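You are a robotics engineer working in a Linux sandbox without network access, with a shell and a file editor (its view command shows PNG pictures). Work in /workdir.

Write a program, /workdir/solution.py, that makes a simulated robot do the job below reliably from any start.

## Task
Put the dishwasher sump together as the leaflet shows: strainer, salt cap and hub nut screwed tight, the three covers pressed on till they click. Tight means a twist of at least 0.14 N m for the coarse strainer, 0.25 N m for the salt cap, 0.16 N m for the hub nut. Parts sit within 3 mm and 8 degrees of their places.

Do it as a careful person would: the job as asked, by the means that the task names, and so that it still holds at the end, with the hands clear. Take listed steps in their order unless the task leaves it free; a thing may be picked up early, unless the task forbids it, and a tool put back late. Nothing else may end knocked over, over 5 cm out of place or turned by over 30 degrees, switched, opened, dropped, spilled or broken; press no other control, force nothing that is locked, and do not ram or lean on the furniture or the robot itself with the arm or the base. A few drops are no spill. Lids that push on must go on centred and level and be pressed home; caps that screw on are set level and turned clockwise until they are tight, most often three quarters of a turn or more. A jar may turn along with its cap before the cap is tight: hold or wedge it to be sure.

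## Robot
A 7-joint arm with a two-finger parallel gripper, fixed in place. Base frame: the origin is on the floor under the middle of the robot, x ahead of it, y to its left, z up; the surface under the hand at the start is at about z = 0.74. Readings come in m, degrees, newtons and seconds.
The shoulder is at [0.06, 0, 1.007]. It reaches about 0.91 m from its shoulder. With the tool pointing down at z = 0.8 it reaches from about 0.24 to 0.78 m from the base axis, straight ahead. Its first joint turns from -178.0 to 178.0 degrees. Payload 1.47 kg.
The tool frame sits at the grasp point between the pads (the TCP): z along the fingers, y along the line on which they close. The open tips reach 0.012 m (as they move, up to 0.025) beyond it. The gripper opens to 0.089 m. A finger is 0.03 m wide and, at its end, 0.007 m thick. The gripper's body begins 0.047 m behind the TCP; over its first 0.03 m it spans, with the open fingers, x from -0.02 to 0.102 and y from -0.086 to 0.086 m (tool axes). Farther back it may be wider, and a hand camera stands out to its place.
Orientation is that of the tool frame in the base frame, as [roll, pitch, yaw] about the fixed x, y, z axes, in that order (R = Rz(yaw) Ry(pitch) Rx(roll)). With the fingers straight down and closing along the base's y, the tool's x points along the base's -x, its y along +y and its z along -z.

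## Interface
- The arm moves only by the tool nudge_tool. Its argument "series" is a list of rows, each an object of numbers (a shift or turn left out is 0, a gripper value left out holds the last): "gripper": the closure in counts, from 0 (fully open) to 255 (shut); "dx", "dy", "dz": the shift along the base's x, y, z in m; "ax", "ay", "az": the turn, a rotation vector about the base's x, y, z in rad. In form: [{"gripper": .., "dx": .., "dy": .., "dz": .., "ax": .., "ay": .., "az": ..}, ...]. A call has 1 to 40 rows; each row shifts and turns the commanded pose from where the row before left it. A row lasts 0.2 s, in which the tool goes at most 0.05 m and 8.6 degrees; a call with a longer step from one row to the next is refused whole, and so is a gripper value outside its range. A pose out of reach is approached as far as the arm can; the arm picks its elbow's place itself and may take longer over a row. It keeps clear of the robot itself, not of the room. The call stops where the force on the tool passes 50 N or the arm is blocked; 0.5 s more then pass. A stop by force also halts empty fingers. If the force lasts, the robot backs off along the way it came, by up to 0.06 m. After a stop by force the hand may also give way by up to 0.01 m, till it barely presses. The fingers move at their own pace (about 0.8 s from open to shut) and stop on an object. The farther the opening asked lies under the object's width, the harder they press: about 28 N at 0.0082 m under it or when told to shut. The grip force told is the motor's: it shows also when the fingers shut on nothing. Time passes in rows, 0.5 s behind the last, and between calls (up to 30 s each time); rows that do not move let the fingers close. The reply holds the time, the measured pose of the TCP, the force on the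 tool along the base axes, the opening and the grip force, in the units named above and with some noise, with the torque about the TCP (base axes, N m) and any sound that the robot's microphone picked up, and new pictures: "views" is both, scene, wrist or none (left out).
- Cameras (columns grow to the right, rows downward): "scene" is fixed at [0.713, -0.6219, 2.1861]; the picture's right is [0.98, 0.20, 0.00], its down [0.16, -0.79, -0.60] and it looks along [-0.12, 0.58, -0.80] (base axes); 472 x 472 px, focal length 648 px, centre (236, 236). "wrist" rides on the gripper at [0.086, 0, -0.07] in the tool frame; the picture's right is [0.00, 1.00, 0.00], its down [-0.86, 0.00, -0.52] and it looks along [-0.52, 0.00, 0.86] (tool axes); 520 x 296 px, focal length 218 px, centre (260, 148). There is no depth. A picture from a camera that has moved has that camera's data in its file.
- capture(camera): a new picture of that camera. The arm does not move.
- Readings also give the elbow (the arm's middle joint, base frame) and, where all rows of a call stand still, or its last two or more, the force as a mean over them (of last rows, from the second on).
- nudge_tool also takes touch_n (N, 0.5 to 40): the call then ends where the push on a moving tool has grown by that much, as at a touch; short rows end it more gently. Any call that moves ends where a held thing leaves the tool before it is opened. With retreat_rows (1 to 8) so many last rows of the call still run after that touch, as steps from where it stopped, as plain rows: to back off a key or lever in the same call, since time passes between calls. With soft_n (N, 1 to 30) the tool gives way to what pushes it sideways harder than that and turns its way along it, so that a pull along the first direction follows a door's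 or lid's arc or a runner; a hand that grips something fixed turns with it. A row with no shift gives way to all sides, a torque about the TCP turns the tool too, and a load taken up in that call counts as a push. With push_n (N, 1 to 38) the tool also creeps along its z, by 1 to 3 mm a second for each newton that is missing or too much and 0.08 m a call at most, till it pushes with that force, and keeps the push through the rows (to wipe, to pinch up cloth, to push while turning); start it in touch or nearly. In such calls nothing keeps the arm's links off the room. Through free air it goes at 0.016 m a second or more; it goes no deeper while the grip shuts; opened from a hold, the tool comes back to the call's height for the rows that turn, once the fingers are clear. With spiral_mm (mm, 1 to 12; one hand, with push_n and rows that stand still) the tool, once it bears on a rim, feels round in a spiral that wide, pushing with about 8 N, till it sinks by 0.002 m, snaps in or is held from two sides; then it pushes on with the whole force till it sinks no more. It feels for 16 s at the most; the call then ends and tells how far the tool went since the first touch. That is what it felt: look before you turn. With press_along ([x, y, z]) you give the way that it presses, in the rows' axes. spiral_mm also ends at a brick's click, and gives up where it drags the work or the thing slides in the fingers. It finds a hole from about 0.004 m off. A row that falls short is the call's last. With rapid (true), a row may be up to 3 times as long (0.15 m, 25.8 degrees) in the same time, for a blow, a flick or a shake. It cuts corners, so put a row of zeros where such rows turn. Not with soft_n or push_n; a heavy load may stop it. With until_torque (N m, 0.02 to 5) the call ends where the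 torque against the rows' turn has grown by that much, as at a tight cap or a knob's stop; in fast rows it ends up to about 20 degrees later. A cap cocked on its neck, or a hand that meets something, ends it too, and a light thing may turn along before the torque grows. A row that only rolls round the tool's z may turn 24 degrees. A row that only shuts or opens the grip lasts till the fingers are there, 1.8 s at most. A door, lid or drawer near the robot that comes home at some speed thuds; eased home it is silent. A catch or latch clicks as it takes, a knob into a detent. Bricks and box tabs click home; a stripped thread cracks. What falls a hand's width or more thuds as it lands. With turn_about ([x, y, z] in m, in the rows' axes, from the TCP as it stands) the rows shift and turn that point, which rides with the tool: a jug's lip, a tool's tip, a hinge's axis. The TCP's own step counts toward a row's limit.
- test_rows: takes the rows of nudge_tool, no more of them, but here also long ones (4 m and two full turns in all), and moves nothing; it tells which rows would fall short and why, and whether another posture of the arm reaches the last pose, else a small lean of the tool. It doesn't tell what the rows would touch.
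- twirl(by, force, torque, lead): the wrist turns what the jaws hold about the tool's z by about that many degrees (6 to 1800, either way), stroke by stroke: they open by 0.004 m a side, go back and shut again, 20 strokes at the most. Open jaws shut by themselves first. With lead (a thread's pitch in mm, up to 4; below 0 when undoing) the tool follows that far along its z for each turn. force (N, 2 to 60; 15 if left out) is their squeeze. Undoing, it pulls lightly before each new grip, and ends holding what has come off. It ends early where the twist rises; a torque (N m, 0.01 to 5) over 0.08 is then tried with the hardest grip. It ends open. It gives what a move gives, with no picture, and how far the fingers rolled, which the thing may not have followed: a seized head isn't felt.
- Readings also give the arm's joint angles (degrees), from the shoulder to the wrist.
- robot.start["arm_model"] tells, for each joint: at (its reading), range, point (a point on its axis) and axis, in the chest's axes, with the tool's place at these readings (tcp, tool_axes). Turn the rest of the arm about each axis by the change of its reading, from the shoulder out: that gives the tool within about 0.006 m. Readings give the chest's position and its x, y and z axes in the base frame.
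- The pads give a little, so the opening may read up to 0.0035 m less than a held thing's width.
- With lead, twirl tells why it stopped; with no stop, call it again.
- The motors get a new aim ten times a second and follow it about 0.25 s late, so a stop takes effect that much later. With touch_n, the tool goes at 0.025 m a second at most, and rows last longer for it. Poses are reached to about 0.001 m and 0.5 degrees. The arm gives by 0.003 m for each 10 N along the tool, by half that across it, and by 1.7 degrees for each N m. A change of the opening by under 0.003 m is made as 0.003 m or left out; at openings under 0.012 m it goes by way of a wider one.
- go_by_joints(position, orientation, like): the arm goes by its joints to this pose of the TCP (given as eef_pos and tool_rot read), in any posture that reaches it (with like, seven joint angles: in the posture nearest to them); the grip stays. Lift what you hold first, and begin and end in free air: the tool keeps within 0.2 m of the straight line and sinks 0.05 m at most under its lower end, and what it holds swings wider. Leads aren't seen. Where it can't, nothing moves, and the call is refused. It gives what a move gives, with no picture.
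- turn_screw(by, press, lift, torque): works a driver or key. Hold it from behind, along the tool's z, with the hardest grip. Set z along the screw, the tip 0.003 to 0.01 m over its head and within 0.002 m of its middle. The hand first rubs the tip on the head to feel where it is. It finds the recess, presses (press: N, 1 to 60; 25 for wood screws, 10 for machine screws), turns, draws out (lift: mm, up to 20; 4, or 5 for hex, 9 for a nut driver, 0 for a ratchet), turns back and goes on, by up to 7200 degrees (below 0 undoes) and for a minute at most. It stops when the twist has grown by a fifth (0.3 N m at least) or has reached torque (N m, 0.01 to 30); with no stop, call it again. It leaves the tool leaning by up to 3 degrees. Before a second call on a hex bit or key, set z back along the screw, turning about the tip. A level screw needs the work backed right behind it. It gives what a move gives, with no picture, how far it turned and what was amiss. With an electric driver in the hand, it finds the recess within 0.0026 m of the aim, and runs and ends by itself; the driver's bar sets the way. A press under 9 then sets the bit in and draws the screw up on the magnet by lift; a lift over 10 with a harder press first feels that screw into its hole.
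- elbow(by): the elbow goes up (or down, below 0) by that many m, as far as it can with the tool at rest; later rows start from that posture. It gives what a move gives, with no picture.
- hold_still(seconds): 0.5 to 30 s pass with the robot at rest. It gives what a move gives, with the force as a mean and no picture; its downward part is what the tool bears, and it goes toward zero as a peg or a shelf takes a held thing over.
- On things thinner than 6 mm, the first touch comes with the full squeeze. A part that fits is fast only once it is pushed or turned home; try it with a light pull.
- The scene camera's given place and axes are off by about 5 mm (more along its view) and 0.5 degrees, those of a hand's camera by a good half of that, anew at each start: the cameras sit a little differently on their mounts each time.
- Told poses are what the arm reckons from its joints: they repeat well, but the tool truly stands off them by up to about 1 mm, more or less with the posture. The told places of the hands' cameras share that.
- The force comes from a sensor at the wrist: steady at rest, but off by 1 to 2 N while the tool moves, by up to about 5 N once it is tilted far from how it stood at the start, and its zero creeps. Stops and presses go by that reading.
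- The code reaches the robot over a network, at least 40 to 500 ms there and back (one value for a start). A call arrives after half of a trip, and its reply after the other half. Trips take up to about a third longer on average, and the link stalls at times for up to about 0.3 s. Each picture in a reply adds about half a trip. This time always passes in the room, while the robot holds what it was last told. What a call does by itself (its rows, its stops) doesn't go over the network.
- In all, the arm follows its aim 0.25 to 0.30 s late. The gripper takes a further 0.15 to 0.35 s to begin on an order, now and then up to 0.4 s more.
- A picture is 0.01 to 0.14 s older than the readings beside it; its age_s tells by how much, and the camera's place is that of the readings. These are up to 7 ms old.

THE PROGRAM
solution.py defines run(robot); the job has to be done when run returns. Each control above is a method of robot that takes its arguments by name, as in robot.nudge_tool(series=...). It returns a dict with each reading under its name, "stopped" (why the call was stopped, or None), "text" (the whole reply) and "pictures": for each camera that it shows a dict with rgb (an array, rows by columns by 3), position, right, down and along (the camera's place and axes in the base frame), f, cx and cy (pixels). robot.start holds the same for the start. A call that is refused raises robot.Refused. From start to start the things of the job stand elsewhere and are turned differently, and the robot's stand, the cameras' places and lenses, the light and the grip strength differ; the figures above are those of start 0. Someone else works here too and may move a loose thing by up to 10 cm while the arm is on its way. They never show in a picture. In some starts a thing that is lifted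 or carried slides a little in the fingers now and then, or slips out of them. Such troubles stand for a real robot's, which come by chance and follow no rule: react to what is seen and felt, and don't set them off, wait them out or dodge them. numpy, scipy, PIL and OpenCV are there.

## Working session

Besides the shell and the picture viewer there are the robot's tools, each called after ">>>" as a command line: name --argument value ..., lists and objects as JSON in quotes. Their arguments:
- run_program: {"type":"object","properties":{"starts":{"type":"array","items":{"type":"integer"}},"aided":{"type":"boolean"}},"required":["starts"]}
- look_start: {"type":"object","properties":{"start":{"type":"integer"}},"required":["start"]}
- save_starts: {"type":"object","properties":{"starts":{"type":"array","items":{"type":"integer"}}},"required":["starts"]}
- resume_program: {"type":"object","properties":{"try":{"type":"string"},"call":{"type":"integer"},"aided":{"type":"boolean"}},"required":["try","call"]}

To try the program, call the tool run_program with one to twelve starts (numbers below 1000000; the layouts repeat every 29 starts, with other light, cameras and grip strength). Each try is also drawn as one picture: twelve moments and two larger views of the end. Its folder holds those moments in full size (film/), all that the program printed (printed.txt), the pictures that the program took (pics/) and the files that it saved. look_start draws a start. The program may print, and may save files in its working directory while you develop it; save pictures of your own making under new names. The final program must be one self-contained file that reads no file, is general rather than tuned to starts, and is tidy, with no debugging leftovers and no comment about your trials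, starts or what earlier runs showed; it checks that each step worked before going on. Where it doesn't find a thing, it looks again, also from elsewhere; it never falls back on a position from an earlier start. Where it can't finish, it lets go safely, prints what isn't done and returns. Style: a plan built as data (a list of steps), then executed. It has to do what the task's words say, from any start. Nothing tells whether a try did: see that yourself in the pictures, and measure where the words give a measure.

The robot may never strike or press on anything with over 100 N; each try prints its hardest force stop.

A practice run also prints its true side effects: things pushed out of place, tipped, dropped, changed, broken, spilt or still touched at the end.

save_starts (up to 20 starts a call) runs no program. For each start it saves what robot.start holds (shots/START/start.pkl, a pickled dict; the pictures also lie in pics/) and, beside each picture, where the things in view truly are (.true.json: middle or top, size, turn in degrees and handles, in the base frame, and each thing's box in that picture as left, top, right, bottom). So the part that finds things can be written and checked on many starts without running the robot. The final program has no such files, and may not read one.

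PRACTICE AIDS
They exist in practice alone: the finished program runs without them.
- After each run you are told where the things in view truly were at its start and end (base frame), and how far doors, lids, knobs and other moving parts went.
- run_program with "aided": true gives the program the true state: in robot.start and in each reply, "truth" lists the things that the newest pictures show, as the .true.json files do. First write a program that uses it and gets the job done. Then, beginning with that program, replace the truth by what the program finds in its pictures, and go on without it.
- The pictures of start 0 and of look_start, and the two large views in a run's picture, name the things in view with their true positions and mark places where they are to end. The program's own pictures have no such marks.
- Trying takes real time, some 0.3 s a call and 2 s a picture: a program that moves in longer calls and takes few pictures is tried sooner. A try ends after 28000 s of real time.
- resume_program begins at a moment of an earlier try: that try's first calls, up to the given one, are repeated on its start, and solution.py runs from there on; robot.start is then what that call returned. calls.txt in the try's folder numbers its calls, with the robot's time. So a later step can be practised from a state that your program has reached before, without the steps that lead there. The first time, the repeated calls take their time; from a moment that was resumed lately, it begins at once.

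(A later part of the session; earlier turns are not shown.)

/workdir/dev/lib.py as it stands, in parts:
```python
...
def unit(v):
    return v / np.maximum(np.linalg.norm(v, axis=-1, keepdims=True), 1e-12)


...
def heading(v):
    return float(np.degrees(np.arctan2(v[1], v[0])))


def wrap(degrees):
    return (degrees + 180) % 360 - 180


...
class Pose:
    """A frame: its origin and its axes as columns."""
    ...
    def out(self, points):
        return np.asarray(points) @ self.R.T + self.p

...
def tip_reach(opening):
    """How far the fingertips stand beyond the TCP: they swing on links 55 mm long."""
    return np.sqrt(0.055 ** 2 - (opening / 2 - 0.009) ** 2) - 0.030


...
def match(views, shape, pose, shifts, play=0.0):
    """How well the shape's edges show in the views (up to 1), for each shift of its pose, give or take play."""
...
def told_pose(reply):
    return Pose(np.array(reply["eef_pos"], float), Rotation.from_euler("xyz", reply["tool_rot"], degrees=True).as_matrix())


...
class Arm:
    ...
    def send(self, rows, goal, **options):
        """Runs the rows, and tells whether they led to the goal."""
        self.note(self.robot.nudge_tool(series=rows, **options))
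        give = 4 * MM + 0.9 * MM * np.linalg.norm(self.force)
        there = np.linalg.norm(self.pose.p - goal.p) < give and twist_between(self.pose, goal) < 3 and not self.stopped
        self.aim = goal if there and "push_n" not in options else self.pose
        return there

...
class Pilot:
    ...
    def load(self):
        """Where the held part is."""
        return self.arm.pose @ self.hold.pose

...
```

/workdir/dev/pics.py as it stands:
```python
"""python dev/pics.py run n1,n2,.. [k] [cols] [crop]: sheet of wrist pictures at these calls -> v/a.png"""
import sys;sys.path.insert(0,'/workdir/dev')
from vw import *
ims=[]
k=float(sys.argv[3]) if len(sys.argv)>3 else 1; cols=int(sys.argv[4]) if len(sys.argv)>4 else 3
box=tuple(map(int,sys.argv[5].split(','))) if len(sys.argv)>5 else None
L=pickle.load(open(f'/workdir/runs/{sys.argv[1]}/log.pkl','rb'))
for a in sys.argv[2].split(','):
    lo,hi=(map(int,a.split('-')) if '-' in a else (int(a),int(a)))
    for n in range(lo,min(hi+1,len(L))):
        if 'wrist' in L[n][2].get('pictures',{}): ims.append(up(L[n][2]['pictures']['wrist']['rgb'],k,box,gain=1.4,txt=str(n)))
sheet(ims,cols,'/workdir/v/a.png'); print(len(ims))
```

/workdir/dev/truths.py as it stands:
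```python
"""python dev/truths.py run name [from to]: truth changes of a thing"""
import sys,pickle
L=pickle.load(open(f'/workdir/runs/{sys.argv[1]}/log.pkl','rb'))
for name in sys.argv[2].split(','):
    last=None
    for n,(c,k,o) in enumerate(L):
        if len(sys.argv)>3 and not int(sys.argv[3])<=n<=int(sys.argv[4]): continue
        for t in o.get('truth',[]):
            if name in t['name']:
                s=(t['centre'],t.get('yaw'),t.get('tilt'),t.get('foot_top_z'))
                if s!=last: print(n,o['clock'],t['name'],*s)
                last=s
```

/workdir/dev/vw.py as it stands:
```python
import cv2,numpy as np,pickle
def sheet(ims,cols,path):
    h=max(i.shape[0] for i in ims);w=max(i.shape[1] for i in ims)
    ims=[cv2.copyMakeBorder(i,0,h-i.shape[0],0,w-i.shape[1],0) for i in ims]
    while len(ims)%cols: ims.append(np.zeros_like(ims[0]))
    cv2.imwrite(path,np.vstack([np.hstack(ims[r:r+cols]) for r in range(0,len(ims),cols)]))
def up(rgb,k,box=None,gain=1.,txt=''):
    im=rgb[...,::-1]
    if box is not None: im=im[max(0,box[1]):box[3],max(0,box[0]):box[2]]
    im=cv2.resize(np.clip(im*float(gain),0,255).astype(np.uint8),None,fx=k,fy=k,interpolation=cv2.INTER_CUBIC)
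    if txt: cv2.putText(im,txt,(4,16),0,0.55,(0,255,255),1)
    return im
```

>>> run_program --starts '[36,37,41,47,30,46,51,53,62,63]' --aided true

```text
start 36: the program ran to its end; ended at 1062 s after 466 calls; force stops 0; side effects: none; picture: runs/027_start36/film.png
truly, at the start (base frame, m): dishwasher sump middle [0.477, 0.321, 0.811], turned -45.0 degrees; valve ball middle [0.375, 0.601, 0.75], turned 141.0 degrees; pump impeller middle [0.124, 0.634, 0.752], turned -89.0 degrees; mesh filter middle [0.288, 0.432, 0.771], turned -172.0 degrees; flood float middle [0.238, 0.677, 0.763], turned -63.0 degrees; salt cap seal middle [0.573, 0.083, 0.763], turned -46.0 degrees; bearing ring middle [0.632, 0.023, 0.763], turned -46.0 degrees; spray arm middle [0.759, -0.031, 0.756], turned -146.0 degrees; thrust washer middle [0.699, 0.09, 0.762], turned -46.0 degrees; valve cap middle [0.183, 0.572, 0.766], turned -45.0 degrees; pump cover middle [0.236, 0.519, 0.767], turned -45.0 degrees; coarse strainer middle [0.492, 0.569, 0.767], turned -55.0 degrees; float dome middle [0.275, 0.614, 0.772], turned -45.0 degrees; salt cap middle [0.513, 0.004, 0.751], turned -66.0 degrees; hub nut middle [0.626, 0.173, 0.762], turned -37.0 degrees; sump parts board middle [0.24, 0.515, 0.748], turned -45.0 degrees
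truly, at the end (base frame, m): dishwasher sump middle [0.476, 0.32, 0.811], turned -45.0 degrees; mesh filter middle [0.37, 0.355, 0.797], turned 173.0 degrees; flood float middle [0.59, 0.292, 0.789], turned -116.0 degrees; salt cap seal middle [0.51, 0.214, 0.78], turned 14.0 degrees; bearing ring middle [0.633, 0.026, 0.763], turned -46.0 degrees; spray arm middle [0.766, -0.042, 0.749], turned -138.0 degrees; thrust washer middle [0.701, 0.092, 0.762], turned -46.0 degrees; valve cap middle [0.448, 0.433, 0.792], turned -76.0 degrees; pump cover middle [0.435, 0.279, 0.794], turned -102.0 degrees; coarse strainer middle [0.37, 0.355, 0.811], turned -5.0 degrees; float dome middle [0.589, 0.292, 0.798], turned -82.0 degrees; salt cap middle [0.511, 0.214, 0.793], turned 178.0 degrees; hub nut middle [0.629, 0.176, 0.762], turned -38.0 degrees; sump parts board middle [0.24, 0.515, 0.748], turned -45.0 degrees
salt cap seal: there is no way to take it
salt cap seal: there is no way to take it
salt cap seal: there is no way to take it
coarse strainer: the arm stopped on its way (None)
coarse strainer: it is not to be seen
coarse strainer: it is not to be seen
coarse strainer: it is not to be seen
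coarse strainer: it is not to be seen
coarse strainer: it is not to be seen
coarse strainer: it is not to be seen
coarse strainer: it is not to be seen
Stopped, as the coarse strainer could not be fitted. Not done: coarse strainer, bearing ring, spray arm, thrust washer, hub nut.

start 37: the program ran to its end; ended at 615 s after 273 calls; force stops 0; side effects: none; picture: runs/027_start37/film.png
truly, at the start (base frame, m): dishwasher sump middle [0.539, 0.391, 0.811], turned -42.0 degrees; valve ball middle [0.319, 0.467, 0.762], turned 8.0 degrees; pump impeller middle [0.381, 0.33, 0.752], turned 142.0 degrees; mesh filter middle [0.298, 0.376, 0.759], turned -50.0 degrees; flood float middle [0.417, 0.722, 0.758], turned -47.0 degrees; salt cap seal middle [0.634, 0.151, 0.763], turned -50.0 degrees; bearing ring middle [0.687, 0.088, 0.763], turned -50.0 degrees; spray arm middle [0.873, 0.081, 0.759], turned -107.0 degrees; thrust washer middle [0.76, 0.149, 0.762], turned -50.0 degrees; valve cap middle [0.257, 0.646, 0.766], turned -48.0 degrees; pump cover middle [0.308, 0.59, 0.767], turned -48.0 degrees; coarse strainer middle [0.359, 0.535, 0.78], turned -153.0 degrees; float dome middle [0.095, 0.601, 0.76], turned -164.0 degrees; salt cap middle [0.472, 0.187, 0.751], turned -38.0 degrees; hub nut middle [0.73, 0.232, 0.762], turned 165.0 degrees; sump parts board middle [0.311, 0.587, 0.748], turned -48.0 degrees
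truly, at the end (base frame, m): dishwasher sump middle [0.538, 0.389, 0.811], turned -42.0 degrees; mesh filter middle [0.298, 0.376, 0.759], turned -50.0 degrees; flood float middle [0.652, 0.366, 0.789], turned 62.0 degrees; salt cap seal middle [0.639, 0.193, 0.763], turned -69.0 degrees; bearing ring middle [0.667, 0.127, 0.762], turned -49.0 degrees; spray arm middle [0.877, 0.082, 0.757], turned -109.0 degrees; thrust washer middle [0.757, 0.172, 0.762], turned -55.0 degrees; valve cap middle [0.504, 0.5, 0.792], turned -76.0 degrees; pump cover middle [0.499, 0.346, 0.794], turned -113.0 degrees; coarse strainer middle [0.359, 0.535, 0.78], turned -153.0 degrees; float dome middle [0.652, 0.366, 0.798], turned 136.0 degrees; salt cap middle [0.472, 0.187, 0.751], turned -38.0 degrees; hub nut middle [0.733, 0.256, 0.762], turned 161.0 degrees; spray arm board middle [0.753, 0.179, 0.752], turned -55.0 degrees
salt cap seal: there is no way to take it
salt cap seal: the fingers did not close on it
salt cap seal: the fingers met something
salt cap seal: the fingers met something
salt cap seal: the fingers met something
salt cap seal: the fingers met something
salt cap seal: the fingers met something
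salt cap seal: the fingers met something
Stopped, as the salt cap seal could not be fitted. Not done: salt cap seal, mesh filter, salt cap, coarse strainer, bearing ring, spray arm, thrust washer, hub nut.

start 41: the program ran to its end; ended at 854 s after 326 calls; force stops 0; side effects: none; picture: runs/027_start41/film.png
truly, at the start (base frame, m): dishwasher sump middle [0.526, 0.358, 0.811], turned -44.0 degrees; valve ball middle [0.355, 0.508, 0.762], turned -27.0 degrees; pump impeller middle [0.238, 0.355, 0.752], turned 145.0 degrees; mesh filter middle [0.167, 0.69, 0.759], turned 106.0 degrees; flood float middle [0.144, 0.45, 0.751], turned -141.0 degrees; salt cap seal middle [0.61, 0.13, 0.763], turned -45.0 degrees; bearing ring middle [0.669, 0.072, 0.763], turned -45.0 degrees; spray arm middle [0.873, 0.067, 0.749], turned 48.0 degrees; thrust washer middle [0.736, 0.139, 0.762], turned -45.0 degrees; valve cap middle [0.219, 0.607, 0.766], turned -45.0 degrees; pump cover middle [0.272, 0.554, 0.767], turned -45.0 degrees; coarse strainer middle [0.512, 0.651, 0.768], turned 28.0 degrees; float dome middle [0.274, 0.673, 0.772], turned -9.0 degrees; salt cap middle [0.626, -0.011, 0.751], turned 139.0 degrees; hub nut middle [0.46, 0.159, 0.75], turned 179.0 degrees; sump parts board middle [0.275, 0.551, 0.748], turned -45.0 degrees
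truly, at the end (base frame, m): dishwasher sump middle [0.526, 0.358, 0.811], turned -44.0 degrees; mesh filter middle [0.419, 0.392, 0.797], turned 69.0 degrees; flood float middle [0.64, 0.331, 0.789], turned -152.0 degrees; bearing ring middle [0.653, 0.1, 0.762], turned -51.0 degrees; spray arm middle [0.873, 0.067, 0.749], turned 48.0 degrees; thrust washer middle [0.734, 0.155, 0.762], turned -48.0 degrees; valve cap middle [0.497, 0.471, 0.792], turned -75.0 degrees; pump cover middle [0.486, 0.317, 0.794], turned -99.0 degrees; coarse strainer middle [0.222, 0.447, 0.779], turned 35.0 degrees; float dome middle [0.64, 0.331, 0.798], turned -52.0 degrees; salt cap middle [0.563, 0.252, 0.793], turned 147.0 degrees; hub nut middle [0.46, 0.159, 0.75], turned 179.0 degrees; sump parts board middle [0.275, 0.551, 0.748], turned -45.0 degrees; dishtowel middle [0.404, 0.766, 0.768], its own corners [[0.359, 0.749, 0.741], [0.338, 0.814, 0.766], [0.327, 0.779, 0.768], [0.516, 0.71, 0.754]], 16% lying open
salt cap seal: there is no way to take it
salt cap seal: there is no way to take it
salt cap seal: there is no way to take it
salt cap seal: the fingers met something
salt cap seal: the fingers met something
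coarse strainer: the arm stopped on its way (None)
coarse strainer: the arm stopped on its way (stopped in row 4: the held thing left the tool; the commanded pose is now the measured one)
coarse strainer: that is out of reach
coarse strainer: that is out of reach
coarse strainer: that is out of reach
coarse strainer: that is out of reach
coarse strainer: that is out of reach
coarse strainer: that is out of reach
Stopped, as the coarse strainer could not be fitted. Not done: coarse strainer, bearing ring, spray arm, thrust washer, hub nut.

start 47: the program ran to its end; ended at 655 s after 278 calls; force stops 1, the hardest at 50 N; side effects: none; picture: runs/027_start47/film.png
truly, at the start (base frame, m): dishwasher sump middle [0.548, 0.338, 0.811], turned -45.0 degrees; valve ball middle [0.364, 0.414, 0.762], turned -11.0 degrees; pump impeller middle [0.375, 0.269, 0.752], turned 159.0 degrees; mesh filter middle [0.288, 0.693, 0.765], turned 104.0 degrees; flood float middle [0.13, 0.51, 0.758], turned -130.0 degrees; salt cap seal middle [0.63, 0.093, 0.763], turned -45.0 degrees; bearing ring middle [0.689, 0.034, 0.763], turned -45.0 degrees; spray arm middle [0.799, 0.003, 0.761], turned 47.0 degrees; thrust washer middle [0.756, 0.101, 0.762], turned -45.0 degrees; valve cap middle [0.265, 0.584, 0.766], turned -46.0 degrees; pump cover middle [0.317, 0.53, 0.767], turned -46.0 degrees; coarse strainer middle [0.353, 0.211, 0.763], turned -168.0 degrees; float dome middle [0.165, 0.446, 0.76], turned -146.0 degrees; salt cap middle [0.479, 0.142, 0.751], turned 22.0 degrees; hub nut middle [0.823, 0.203, 0.762], turned -28.0 degrees; spray arm board middle [0.75, 0.107, 0.752], turned -45.0 degrees
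truly, at the end (base frame, m): dishwasher sump middle [0.547, 0.338, 0.811], turned -45.0 degrees; mesh filter middle [0.288, 0.693, 0.765], turned 104.0 degrees; flood float middle [0.661, 0.31, 0.789], turned -138.0 degrees; salt cap seal middle [0.65, 0.102, 0.762], turned -52.0 degrees; bearing ring middle [0.693, 0.034, 0.763], turned -45.0 degrees; spray arm middle [0.803, 0.004, 0.761], turned 46.0 degrees; thrust washer middle [0.76, 0.102, 0.762], turned -45.0 degrees; valve cap middle [0.519, 0.451, 0.792], turned -68.0 degrees; pump cover middle [0.507, 0.297, 0.794], turned -98.0 degrees; coarse strainer middle [0.353, 0.211, 0.763], turned -168.0 degrees; float dome middle [0.661, 0.31, 0.798], turned 169.0 degrees; salt cap middle [0.479, 0.142, 0.751], turned 22.0 degrees; hub nut middle [0.828, 0.204, 0.762], turned -28.0 degrees; spray arm board middle [0.754, 0.107, 0.752], turned -45.0 degrees
salt cap seal: there is no way to take it
salt cap seal: there is no way to take it
salt cap seal: there is no way to take it
salt cap seal: there is no way to take it
salt cap seal: there is no way to take it
salt cap seal: there is no way to take it
salt cap seal: there is no way to take it
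salt cap seal: there is no way to take it
Stopped, as the salt cap seal could not be fitted. Not done: salt cap seal, mesh filter, salt cap, coarse strainer, bearing ring, spray arm, thrust washer, hub nut.

start 30: the program ran to its end; ended at 622 s after 277 calls; force stops 0; side effects: none; picture: runs/027_start30/film.png
truly, at the start (base frame, m): dishwasher sump middle [0.614, 0.269, 0.811], turned -47.0 degrees; valve ball middle [0.46, 0.552, 0.762], turned -20.0 degrees; pump impeller middle [0.396, 0.259, 0.758], turned 139.0 degrees; mesh filter middle [0.468, 0.14, 0.759], turned -3.0 degrees; salt cap seal middle [0.713, 0.014, 0.763], turned -48.0 degrees; bearing ring middle [0.768, -0.047, 0.763], turned -48.0 degrees; spray arm middle [0.838, -0.129, 0.761], turned 59.0 degrees; thrust washer middle [0.839, 0.016, 0.762], turned -48.0 degrees; valve cap middle [0.325, 0.501, 0.766], turned -45.0 degrees; pump cover middle [0.378, 0.448, 0.767], turned -45.0 degrees; coarse strainer middle [0.477, 0.438, 0.78], turned -138.0 degrees; float dome middle [0.235, 0.513, 0.76], turned -145.0 degrees; salt cap middle [0.908, 0.067, 0.763], turned 69.0 degrees; hub nut middle [0.857, 0.189, 0.762], turned -137.0 degrees
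truly, at the end (base frame, m): dishwasher sump middle [0.615, 0.269, 0.811], turned -47.0 degrees; mesh filter middle [0.468, 0.14, 0.759], turned -3.0 degrees; flood float middle [0.726, 0.237, 0.789], turned 1.0 degrees; salt cap seal middle [0.713, 0.016, 0.763], turned -48.0 degrees; bearing ring middle [0.768, -0.047, 0.763], turned -48.0 degrees; spray arm middle [0.839, -0.129, 0.761], turned 59.0 degrees; thrust washer middle [0.839, 0.017, 0.762], turned -48.0 degrees; valve cap middle [0.59, 0.383, 0.792], turned -68.0 degrees; pump cover middle [0.572, 0.23, 0.794], turned -69.0 degrees; coarse strainer middle [0.477, 0.438, 0.78], turned -138.0 degrees; float dome middle [0.727, 0.237, 0.798], turned 166.0 degrees; salt cap middle [0.908, 0.067, 0.763], turned 69.0 degrees; hub nut middle [0.857, 0.189, 0.762], turned -137.0 degrees; spray arm board middle [0.834, 0.023, 0.752], turned -48.0 degrees
salt cap seal: there is no way to take it
salt cap seal: there is no way to take it
salt cap seal: there is no way to take it
salt cap seal: there is no way to take it
salt cap seal: there is no way to take it
salt cap seal: there is no way to take it
salt cap seal: there is no way to take it
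salt cap seal: there is no way to take it
Stopped, as the salt cap seal could not be fitted. Not done: salt cap seal, mesh filter, salt cap, coarse strainer, bearing ring, spray arm, thrust washer, hub nut.

start 46: the program ran to its end; ended at 618 s after 281 calls; force stops 0; side effects: none; picture: runs/027_start46/film.png
truly, at the start (base frame, m): dishwasher sump middle [0.545, 0.26, 0.811], turned -45.0 degrees; valve ball middle [0.168, 0.349, 0.75], turned 19.0 degrees; pump impeller middle [0.296, 0.585, 0.764], turned 37.0 degrees; mesh filter middle [0.293, 0.283, 0.771], turned -152.0 degrees; flood float middle [0.444, 0.126, 0.751], turned 157.0 degrees; salt cap seal middle [0.639, 0.017, 0.763], turned -45.0 degrees; bearing ring middle [0.698, -0.042, 0.763], turned -45.0 degrees; spray arm middle [0.914, 0.02, 0.761], turned 122.0 degrees; thrust washer middle [0.765, 0.025, 0.762], turned -45.0 degrees; valve cap middle [0.254, 0.501, 0.766], turned -45.0 degrees; pump cover middle [0.307, 0.448, 0.767], turned -45.0 degrees; coarse strainer middle [0.183, 0.551, 0.768], turned -108.0 degrees; float dome middle [0.235, 0.328, 0.772], turned 42.0 degrees; salt cap middle [0.59, -0.064, 0.751], turned -50.0 degrees; hub nut middle [0.831, -0.122, 0.75], turned 19.0 degrees
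truly, at the end (base frame, m): dishwasher sump middle [0.545, 0.26, 0.811], turned -45.0 degrees; flood float middle [0.658, 0.231, 0.789], turned 165.0 degrees; salt cap seal middle [0.648, 0.036, 0.762], turned -45.0 degrees; bearing ring middle [0.7, -0.037, 0.763], turned -46.0 degrees; spray arm middle [0.917, 0.021, 0.761], turned 121.0 degrees; thrust washer middle [0.768, 0.028, 0.762], turned -46.0 degrees; valve cap middle [0.517, 0.373, 0.792], turned -75.0 degrees; pump cover middle [0.504, 0.219, 0.794], turned -99.0 degrees; coarse strainer middle [0.183, 0.551, 0.768], turned -108.0 degrees; float dome middle [0.658, 0.231, 0.798], turned -30.0 degrees; salt cap middle [0.593, -0.037, 0.751], turned -48.0 degrees; hub nut middle [0.831, -0.122, 0.75], turned 19.0 degrees; spray arm board middle [0.763, 0.034, 0.752], turned -46.0 degrees
salt cap seal: there is no way to take it
salt cap seal: there is no way to take it
salt cap seal: there is no way to take it
salt cap seal: there is no way to take it
salt cap seal: there is no way to take it
salt cap seal: there is no way to take it
salt cap seal: there is no way to take it
salt cap seal: there is no way to get under it
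Stopped, as the salt cap seal could not be fitted. Not done: salt cap seal, mesh filter, salt cap, coarse strainer, bearing ring, spray arm, thrust washer, hub nut.

start 51: the program ran to its end; ended at 1166 s after 483 calls; force stops 0; side effects: none; picture: runs/027_start51/film.png
truly, at the start (base frame, m): dishwasher sump middle [0.519, 0.422, 0.811], turned -48.0 degrees; valve ball middle [0.38, 0.535, 0.75], turned 33.0 degrees; pump impeller middle [0.297, 0.414, 0.752], turned -164.0 degrees; mesh filter middle [0.239, 0.787, 0.765], turned 72.0 degrees; flood float middle [0.175, 0.545, 0.763], turned 38.0 degrees; salt cap seal middle [0.603, 0.194, 0.763], turned -46.0 degrees; bearing ring middle [0.661, 0.134, 0.763], turned -46.0 degrees; spray arm middle [0.882, 0.119, 0.749], turned -118.0 degrees; thrust washer middle [0.729, 0.2, 0.762], turned -46.0 degrees; valve cap middle [0.219, 0.678, 0.766], turned -45.0 degrees; pump cover middle [0.272, 0.625, 0.767], turned -45.0 degrees; coarse strainer middle [0.375, 0.635, 0.78], turned -125.0 degrees; float dome middle [0.053, 0.627, 0.76], turned 83.0 degrees; salt cap middle [0.457, 0.235, 0.751], turned -149.0 degrees; hub nut middle [0.818, 0.332, 0.756], turned 165.0 degrees
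truly, at the end (base frame, m): dishwasher sump middle [0.518, 0.422, 0.811], turned -48.0 degrees; mesh filter middle [0.414, 0.464, 0.797], turned 46.0 degrees; flood float middle [0.629, 0.388, 0.789], turned -1.0 degrees; salt cap seal middle [0.548, 0.315, 0.78], turned -118.0 degrees; bearing ring middle [0.644, 0.159, 0.763], turned -57.0 degrees; spray arm middle [0.882, 0.119, 0.749], turned -118.0 degrees; thrust washer middle [0.716, 0.221, 0.762], turned -50.0 degrees; valve cap middle [0.496, 0.537, 0.792], turned -71.0 degrees; pump cover middle [0.475, 0.383, 0.794], turned -101.0 degrees; coarse strainer middle [0.414, 0.463, 0.811], turned -134.0 degrees; float dome middle [0.63, 0.388, 0.798], turned 26.0 degrees; salt cap middle [0.548, 0.314, 0.793], turned -26.0 degrees; hub nut middle [0.827, 0.35, 0.75], turned 154.0 degrees; sump parts board middle [0.275, 0.622, 0.748], turned -45.0 degrees
salt cap seal: there is no way to take it
salt cap seal: the fingers did not close on it
salt cap seal: the fingers met something
salt cap seal: the fingers met something
salt cap seal: the fingers met something
salt cap seal: the fingers met something
coarse strainer: it is not to be seen
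coarse strainer: it is not to be seen
coarse strainer: it is not to be seen
coarse strainer: it is not to be seen
coarse strainer: it is not to be seen
coarse strainer: it is not to be seen
coarse strainer: it is not to be seen
coarse strainer: it is not to be seen
Stopped, as the coarse strainer could not be fitted. Not done: coarse strainer, bearing ring, spray arm, thrust washer, hub nut.

start 53: the program ran to its end; ended at 822 s after 340 calls; force stops 0; side effects: none; picture: runs/027_start53/film.png
truly, at the start (base frame, m): dishwasher sump middle [0.516, 0.298, 0.811], turned -50.0 degrees; valve ball middle [0.307, 0.653, 0.762], turned -69.0 degrees; pump impeller middle [0.416, 0.536, 0.764], turned -162.0 degrees; mesh filter middle [0.406, 0.153, 0.759], turned -147.0 degrees; flood float middle [0.189, 0.31, 0.751], turned -54.0 degrees; salt cap seal middle [0.626, 0.059, 0.763], turned -47.0 degrees; bearing ring middle [0.682, -0.002, 0.763], turned -47.0 degrees; spray arm middle [0.892, -0.013, 0.757], turned 87.0 degrees; thrust washer middle [0.752, 0.062, 0.762], turned -47.0 degrees; valve cap middle [0.222, 0.549, 0.766], turned -44.0 degrees; pump cover middle [0.276, 0.497, 0.767], turned -44.0 degrees; coarse strainer middle [0.127, 0.548, 0.768], turned -129.0 degrees; float dome middle [0.317, 0.424, 0.772], turned 53.0 degrees; salt cap middle [0.794, 0.175, 0.763], turned 79.0 degrees; hub nut middle [0.642, -0.095, 0.75], turned 132.0 degrees; sump parts board middle [0.279, 0.494, 0.748], turned -44.0 degrees
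truly, at the end (base frame, m): dishwasher sump middle [0.516, 0.299, 0.811], turned -51.0 degrees; flood float middle [0.626, 0.26, 0.789], turned -98.0 degrees; spray arm middle [0.892, -0.013, 0.757], turned 87.0 degrees; thrust washer middle [0.753, 0.063, 0.762], turned -47.0 degrees; pump cover middle [0.471, 0.262, 0.794], turned -109.0 degrees; float dome middle [0.626, 0.259, 0.798], turned 17.0 degrees; salt cap middle [0.541, 0.19, 0.793], turned -156.0 degrees; hub nut middle [0.642, -0.095, 0.75], turned 132.0 degrees; spray arm board middle [0.747, 0.069, 0.752], turned -47.0 degrees
salt cap seal: the arm stopped on its way (the held thing left the tool; the commanded pose is now the measured one)
spray arm: there is no way to take it
spray arm: there is no way to take it
spray arm: there is no way to take it
spray arm: there is no way to take it
spray arm: there is no way to take it
spray arm: there is no way to take it
spray arm: there is no way to take it
spray arm: there is no way to take it
Stopped, as the spray arm could not be fitted. Not done: spray arm, thrust washer, hub nut.

start 62: the program ran to its end; ended at 566 s after 264 calls; force stops 0; side effects: none; picture: runs/027_start62/film.png
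truly, at the start (base frame, m): dishwasher sump middle [0.512, 0.286, 0.811], turned -45.0 degrees; pump impeller middle [0.275, 0.228, 0.752], turned 51.0 degrees; mesh filter middle [0.335, 0.591, 0.771], turned 103.0 degrees; flood float middle [0.344, 0.249, 0.751], turned 28.0 degrees; salt cap seal middle [0.593, 0.028, 0.763], turned -43.0 degrees; bearing ring middle [0.654, -0.029, 0.763], turned -43.0 degrees; spray arm middle [0.84, -0.086, 0.756], turned -45.0 degrees; thrust washer middle [0.718, 0.041, 0.762], turned -43.0 degrees; valve cap middle [0.224, 0.535, 0.766], turned -43.0 degrees; pump cover middle [0.279, 0.484, 0.767], turned -43.0 degrees; coarse strainer middle [0.315, 0.377, 0.78], turned -48.0 degrees; float dome middle [0.127, 0.581, 0.76], turned -109.0 degrees; salt cap middle [0.683, 0.164, 0.763], turned 65.0 degrees; hub nut middle [0.494, 0.029, 0.75], turned 7.0 degrees; spray arm board middle [0.712, 0.047, 0.752], turned -43.0 degrees
truly, at the end (base frame, m): dishwasher sump middle [0.512, 0.286, 0.811], turned -45.0 degrees; flood float middle [0.625, 0.257, 0.789], turned 7.0 degrees; salt cap seal middle [0.605, 0.044, 0.762], turned -56.0 degrees; bearing ring middle [0.643, -0.019, 0.762], turned -46.0 degrees; spray arm middle [0.84, -0.086, 0.756], turned -45.0 degrees; thrust washer middle [0.719, 0.043, 0.762], turned -43.0 degrees; valve cap middle [0.484, 0.399, 0.792], turned -74.0 degrees; pump cover middle [0.471, 0.245, 0.794], turned -102.0 degrees; coarse strainer middle [0.315, 0.377, 0.78], turned -48.0 degrees; float dome middle [0.625, 0.257, 0.798], turned -169.0 degrees; salt cap middle [0.684, 0.165, 0.763], turned 65.0 degrees; hub nut middle [0.494, 0.029, 0.75], turned 7.0 degrees; spray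 arm board middle [0.713, 0.048, 0.752], turned -43.0 degrees
salt cap seal: there is no way to take it
salt cap seal: there is no way to take it
salt cap seal: there is no way to take it
salt cap seal: there is no way to take it
salt cap seal: there is no way to take it
salt cap seal: there is no way to take it
salt cap seal: it did not come up
salt cap seal: that is out of reach
Stopped, as the salt cap seal could not be fitted. Not done: salt cap seal, mesh filter, salt cap, coarse strainer, bearing ring, spray arm, thrust washer, hub nut.

start 63: the program ran to its end; ended at 272 s after 114 calls; force stops 0; side effects: none; picture: runs/027_start63/film.png
truly, at the start (base frame, m): dishwasher sump middle [0.472, 0.237, 0.811], turned -43.0 degrees; pump impeller middle [0.259, 0.204, 0.752], turned 163.0 degrees; mesh filter middle [0.035, 0.469, 0.759], turned 36.0 degrees; flood float middle [0.345, 0.368, 0.759], turned 38.0 degrees; salt cap seal middle [0.563, -0.004, 0.763], turned -44.0 degrees; bearing ring middle [0.623, -0.062, 0.763], turned -44.0 degrees; spray arm middle [0.818, 0.036, 0.761], turned 35.0 degrees; thrust washer middle [0.689, 0.007, 0.762], turned -44.0 degrees; valve cap middle [0.183, 0.501, 0.766], turned -45.0 degrees; pump cover middle [0.236, 0.448, 0.767], turned -45.0 degrees; coarse strainer middle [0.266, 0.529, 0.78], turned -72.0 degrees; float dome middle [0.179, 0.284, 0.767], turned -85.0 degrees; salt cap middle [0.615, -0.138, 0.759], turned -130.0 degrees; hub nut middle [0.715, -0.141, 0.758], turned -55.0 degrees; spray arm board middle [0.683, 0.013, 0.752], turned -44.0 degrees
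truly, at the end (base frame, m): dishwasher sump middle [0.472, 0.237, 0.811], turned -43.0 degrees; valve ball middle [0.44, 0.35, 0.788], turned 135.0 degrees; mesh filter middle [0.035, 0.469, 0.759], turned 36.0 degrees; flood float middle [0.585, 0.213, 0.789], turned -76.0 degrees; salt cap seal middle [0.563, -0.004, 0.763], turned -44.0 degrees; bearing ring middle [0.623, -0.062, 0.763], turned -44.0 degrees; spray arm middle [0.818, 0.036, 0.761], turned 35.0 degrees; thrust washer middle [0.689, 0.007, 0.762], turned -44.0 degrees; valve cap middle [0.183, 0.501, 0.766], turned -45.0 degrees; pump cover middle [0.432, 0.195, 0.794], turned -103.0 degrees; coarse strainer middle [0.266, 0.529, 0.78], turned -72.0 degrees; float dome middle [0.178, 0.284, 0.767], turned -85.0 degrees; salt cap middle [0.615, -0.138, 0.759], turned -130.0 degrees; hub nut middle [0.715, -0.141, 0.758], turned -55.0 degrees
float dome: that is out of reach
float dome: that is out of reach
float dome: that is out of reach
float dome: that is out of reach
float dome: that is out of reach
float dome: that is out of reach
float dome: that is out of reach
float dome: that is out of reach
Stopped, as the float dome could not be fitted. Not done: float dome, valve cap, salt cap seal, mesh filter, salt cap, coarse strainer, bearing ring, spray arm, thrust washer, hub nut.
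```

```bash
cd /workdir
cat > dev/hooks.py <<'EOF'
import sys,pickle; sys.path.insert(0,'/workdir/dev')
from lib import *
np.set_printoptions(suppress=True,precision=1,linewidth=200)
for run in sys.argv[1:]:
    L=pickle.load(open(f'/workdir/runs/{run}/log.pkl','rb')); out=[]
    T=lambda n,name='salt cap seal':next((t for t in L[n][2].get('truth',[]) if t['name']==name),None)
    for n,(c,k,o) in enumerate(L):
        if k.get('touch_n')==12:
            t0,t1=T(n-1),T(n); tool=told_pose(L[n-1][2]); s=1 if tool.R[2,1]<0 else -1
            if not t0 or not t1: continue
            e=(tool@Pose(0.01*Z)).out([0,s*0.012,tip_reach(0.024)]); inward=unit(tool.axis*[1,1,0]); d=(np.array(t0['centre'])-e)*1000
            mv=(np.array(t1['centre'])-t0['centre'])*1000
            out.append(f"{n}: az{wrap(heading(inward)-heading(tool.p-[.06,0,0])):.0f} r{d@inward:.1f} z{e[2]*1000:.1f} t{t0['tilt']}>{t1['tilt']} mv{mv@inward:.0f}{' STOP' if o['stopped'] else ''}")
    print(run,' | '.join(out[:6]))
EOF
python dev/hooks.py 026_start2 $(ls runs | grep ^027)
```

```text
026_start2 5: az68 r28.8 z759.8 t0>20 mv10
027_start30 138: az78 r31.5 z759.2 t0>0 mv2 | 156: az-95 r29.7 z759.4 t0>0 mv3 | 174: az55 r32.6 z758.9 t0>0 mv2 | 192: az-42 r33.1 z759.8 t0>0 mv1 | 210: az31 r33.5 z759.4 t0>0 mv1 | 228: az-18 r33.8 z758.7 t0>0 mv0
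027_start36 142: az71 r29.9 z759.6 t0>10 mv7 | 160: az-112 r32.4 z759.6 t10>7 mv1 | 178: az-35 r29.8 z759.3 t7>10 mv7 | 196: az86 r30.6 z759.7 t10>18 mv6
027_start37 175: az72 r37.5 z759.5 t0>0 mv1 | 193: az-41 r28.4 z758.8 t0>10 mv9 | 220: az115 r57.8 z761.5 t14>14 mv0
027_start41 141: az74 r30.5 z759.3 t0>9 mv7 | 159: az-40 r31.7 z758.7 t9>11 mv4 | 177: az31 r30.3 z760.1 t11>14 mv6 | 195: az117 r48.8 z761.9 t15>15 mv0
027_start46 157: az85 r31.2 z759.4 t0>8 mv7 | 175: az-104 r29.0 z759.0 t8>5 mv3 | 193: az108 r33.3 z759.1 t5>13 mv6 | 211: az57 r32.1 z764.3 t13>18 mv4 | 229: az89 r32.4 z766.3 t18>18 mv2 | 247: az-3 r29.1 z760.4 t18>18 mv5
027_start47 139: az70 r31.5 z759.5 t0>9 mv7 | 157: az-43 r28.9 z759.1 t9>18 mv7 | 175: az95 r31.0 z762.2 t18>18 mv2 | 193: az108 r30.3 z761.4 t18>17 mv3 | 211: az-46 r29.0 z761.8 t17>17 mv5 | 229: az110 r33.7 z761.2 t17>17 mv0
027_start51 144: az75 r33.4 z759.1 t0>0 mv2 | 162: az-38 r28.3 z759.2 t0>9 mv8 | 182: az112 r58.4 z760.6 t18>18 mv0
027_start53 135: az74 r29.0 z759.6 t0>20 mv10
027_start62 134: az70 r31.0 z759.2 t0>9 mv6 | 152: az-45 r32.7 z759.5 t9>7 mv2 | 170: az-106 r30.4 z759.9 t7>0 mv6 | 188: az100 r29.9 z759.4 t0>13 mv8 | 206: az148 r30.1 z764.4 t13>18 mv6 | 224: az53 r31.6 z761.7 t18>17 mv4
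027_start63 
```

```bash
cd /workdir && cat > /tmp/seen.py <<'EOF'
import sys,pickle,re; sys.path.insert(0,'/workdir/dev')
from lib import *
np.set_printoptions(suppress=True,precision=0,linewidth=200)
name=sys.argv[1]
for run in sys.argv[2:]:
    L=pickle.load(open(f'/workdir/runs/{run}/log.pkl','rb')); out=[]
    for l in open(f'/workdir/runs/{run}/log.txt'):
        m=re.match(r'\[(\d+)\] seen '+name+r' ([\d.-]+) \[(.*)\] ([\d.]+)',l)
        if m:
            n=int(m[1]); t=next((t for t in L[n][2].get('truth',[]) if t['name']==name),None)
            if t and n>30: out.append(f"{n}: m{m[2]} t{float(m[4]):.0f}/{t['tilt']} d{np.array(m[3].split(),float)+[0,0,2]-np.array(t['centre'])*1000+0}")
    print(run[4:],' | '.join(out[:9:2] if len(out)>6 else out))
EOF
python /tmp/seen.py "salt cap seal" 027_start36 027_start37 027_start41 027_start46 027_start47 027_start51 027_start62 | sed -e 's/\. / /g' -e 's/\.\]/]/g' -e 's/  */ /g'
```

```text
start36 149: m0.75 t0/10 d[ 2 -0 -1] | 167: m0.79 t0/7 d[ 1 -1 -1] | 185: m0.77 t0/10 d[ 2 -0 0] | 203: m0.82 t14/18 d[ 2 -0 -0]
start37 182: m0.84 t0/0 d[ 2 -1 -0] | 186: m0.80 t0/0 d[ 2 -2 -0] | 200: m0.76 t0/10 d[ 1 -1 -1] | 216: m0.61 t12/14 d[ 1 -1 -1] | 227: m0.72 t13/14 d[ 2 -2 -2]
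start41 148: m0.72 t0/9 d[ 0 0 -1] | 166: m0.74 t9/11 d[ 1 -1 -2] | 184: m0.77 t11/14 d[ 0 -1 -1] | 202: m0.78 t13/15 d[ 0 -1 -1]
start46 164: m0.78 t0/8 d[ 2 -2 -1] | 182: m0.82 t0/5 d[ 2 -1 -1] | 200: m0.78 t11/13 d[ 1 -3 -1] | 218: m0.74 t16/18 d[ 1 -2 -2] | 236: m0.75 t15/18 d[ 1 -3 -2]
start47 146: m0.73 t0/9 d[-1 -2 -1] | 164: m0.77 t15/18 d[-1 -2 -2] | 182: m0.77 t14/18 d[-2 -2 -2] | 200: m0.76 t14/17 d[-1 -2 -2] | 218: m0.79 t14/17 d[-1 -2 -2]
start51 151: m0.79 t0/0 d[ 1 -1 -0] | 155: m0.79 t0/0 d[ 2 -0 -0] | 169: m0.77 t0/9 d[ 1 0 -1] | 189: m0.74 t15/18 d[ 0 -0 -2]
start62 141: m0.76 t0/9 d[-1 -1 -1] | 159: m0.79 t0/7 d[-1 -0 -1] | 177: m0.86 t0/0 d[-1 0 -0] | 195: m0.79 t10/13 d[-0 -1 -1] | 213: m0.83 t14/18 d[ 0 -1 -1]
```

```bash
cd /workdir && awk -F'[][]' '$2>=200 && $2<=240' runs/027_start37/log.txt | sed -e 's/nudge_tool//' -e 's/  */ /g' | grep -v travel | cut -c1-170 | head -30; python dev/truths.py 027_start37 "seal,bearing" 200 240 | cut -c1-90; python dev/pics.py 027_start37 200-222 1 3
```

```text
[200] seen salt cap seal 0.76 [645.8 155.1 760.9] 0.00
[200] plan salt cap seal pitch 14.00 [ 0. 22.7 30.1] 2.00 1.37 23.50
[202] close look salt cap seal 0.51 [ 0.3 -0.1 0.1] 0.00 0.00
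[205] gripped [-0.3 0.9 0.3] 0.00 9.50 20.10 [-0.7 -0.2 1.3]
[205] SETBACK salt cap seal the fingers did not close on it
[208] plan salt cap seal pitch 14.00 [ 0. -22.7 30.1] 2.00 1.37 23.50
[211] close look salt cap seal 0.22 [-0.4 -0.6 -0. ] 0.00 0.00
[216] seen salt cap seal 0.61 [644.8 162.8 759.6] 12.30
[216] plan salt cap seal pitch 45.00 [ 0. -11. 45.8] 0.00 1.06 24.00
[218] close look salt cap seal 0.61 [0.5 0.4 0.9] 14.22 12.30
[227] seen salt cap seal 0.72 [639.7 191.4 759.3] 12.59
[227] plan salt cap seal pitch 0.00 [ 0. 23.3 25.6] 0.00 0.00 23.50
[229] close look salt cap seal 0.72 [-0.3 0.5 1.1] 15.53 12.59
[231] {'touch_n': 4} -> [634. 217.7 789.2] F [-1.2, 0.2, 1.2] Tz 0.03 w 23.60 0.00 [] row 9: the force on the tool changed by as much as was aske
[231] SETBACK salt cap seal the fingers met something
[234] plan salt cap seal pitch 0.00 [ 0. 23.3 25.6] 0.00 0.17 23.50
[237] close look salt cap seal 0.69 [-0.2 0.3 0.3] 16.21 15.51
[239] {'touch_n': 4} -> [624. 203.6 793.7] F [-1.5, 0.4, 1.4] Tz 0.04 w 23.20 0.00 [] row 9: the force on the tool changed by as much as was aske
[239] SETBACK salt cap seal the fingers met something
200 466.6 salt cap seal [0.645, 0.156, 0.764] -50.0 10 [0.755, 0.772]
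205 478.4 salt cap seal [0.642, 0.164, 0.764] -65.0 17 [0.75, 0.777]
206 480.1 salt cap seal [0.643, 0.164, 0.763] -65.0 13 [0.753, 0.774]
207 481.5 salt cap seal [0.644, 0.164, 0.763] -65.0 14 [0.752, 0.774]
219 505.5 salt cap seal [0.638, 0.193, 0.763] -69.0 14 [0.752, 0.774]
231 530.6 salt cap seal [0.639, 0.193, 0.763] -69.0 15 [0.752, 0.774]
200 466.6 bearing ring [0.69, 0.092, 0.763] -51.0 0 [0.761, 0.766]
219 505.5 bearing ring [0.679, 0.118, 0.763] -54.0 0 [0.761, 0.766]
220 511.1 bearing ring [0.671, 0.127, 0.763] -51.0 23 [0.752, 0.774]
221 512.5 bearing ring [0.667, 0.127, 0.762] -49.0 26 [0.75, 0.774]
231 530.6 bearing ring [0.667, 0.127, 0.762] -49.0 26 [0.75, 0.775]
9
```

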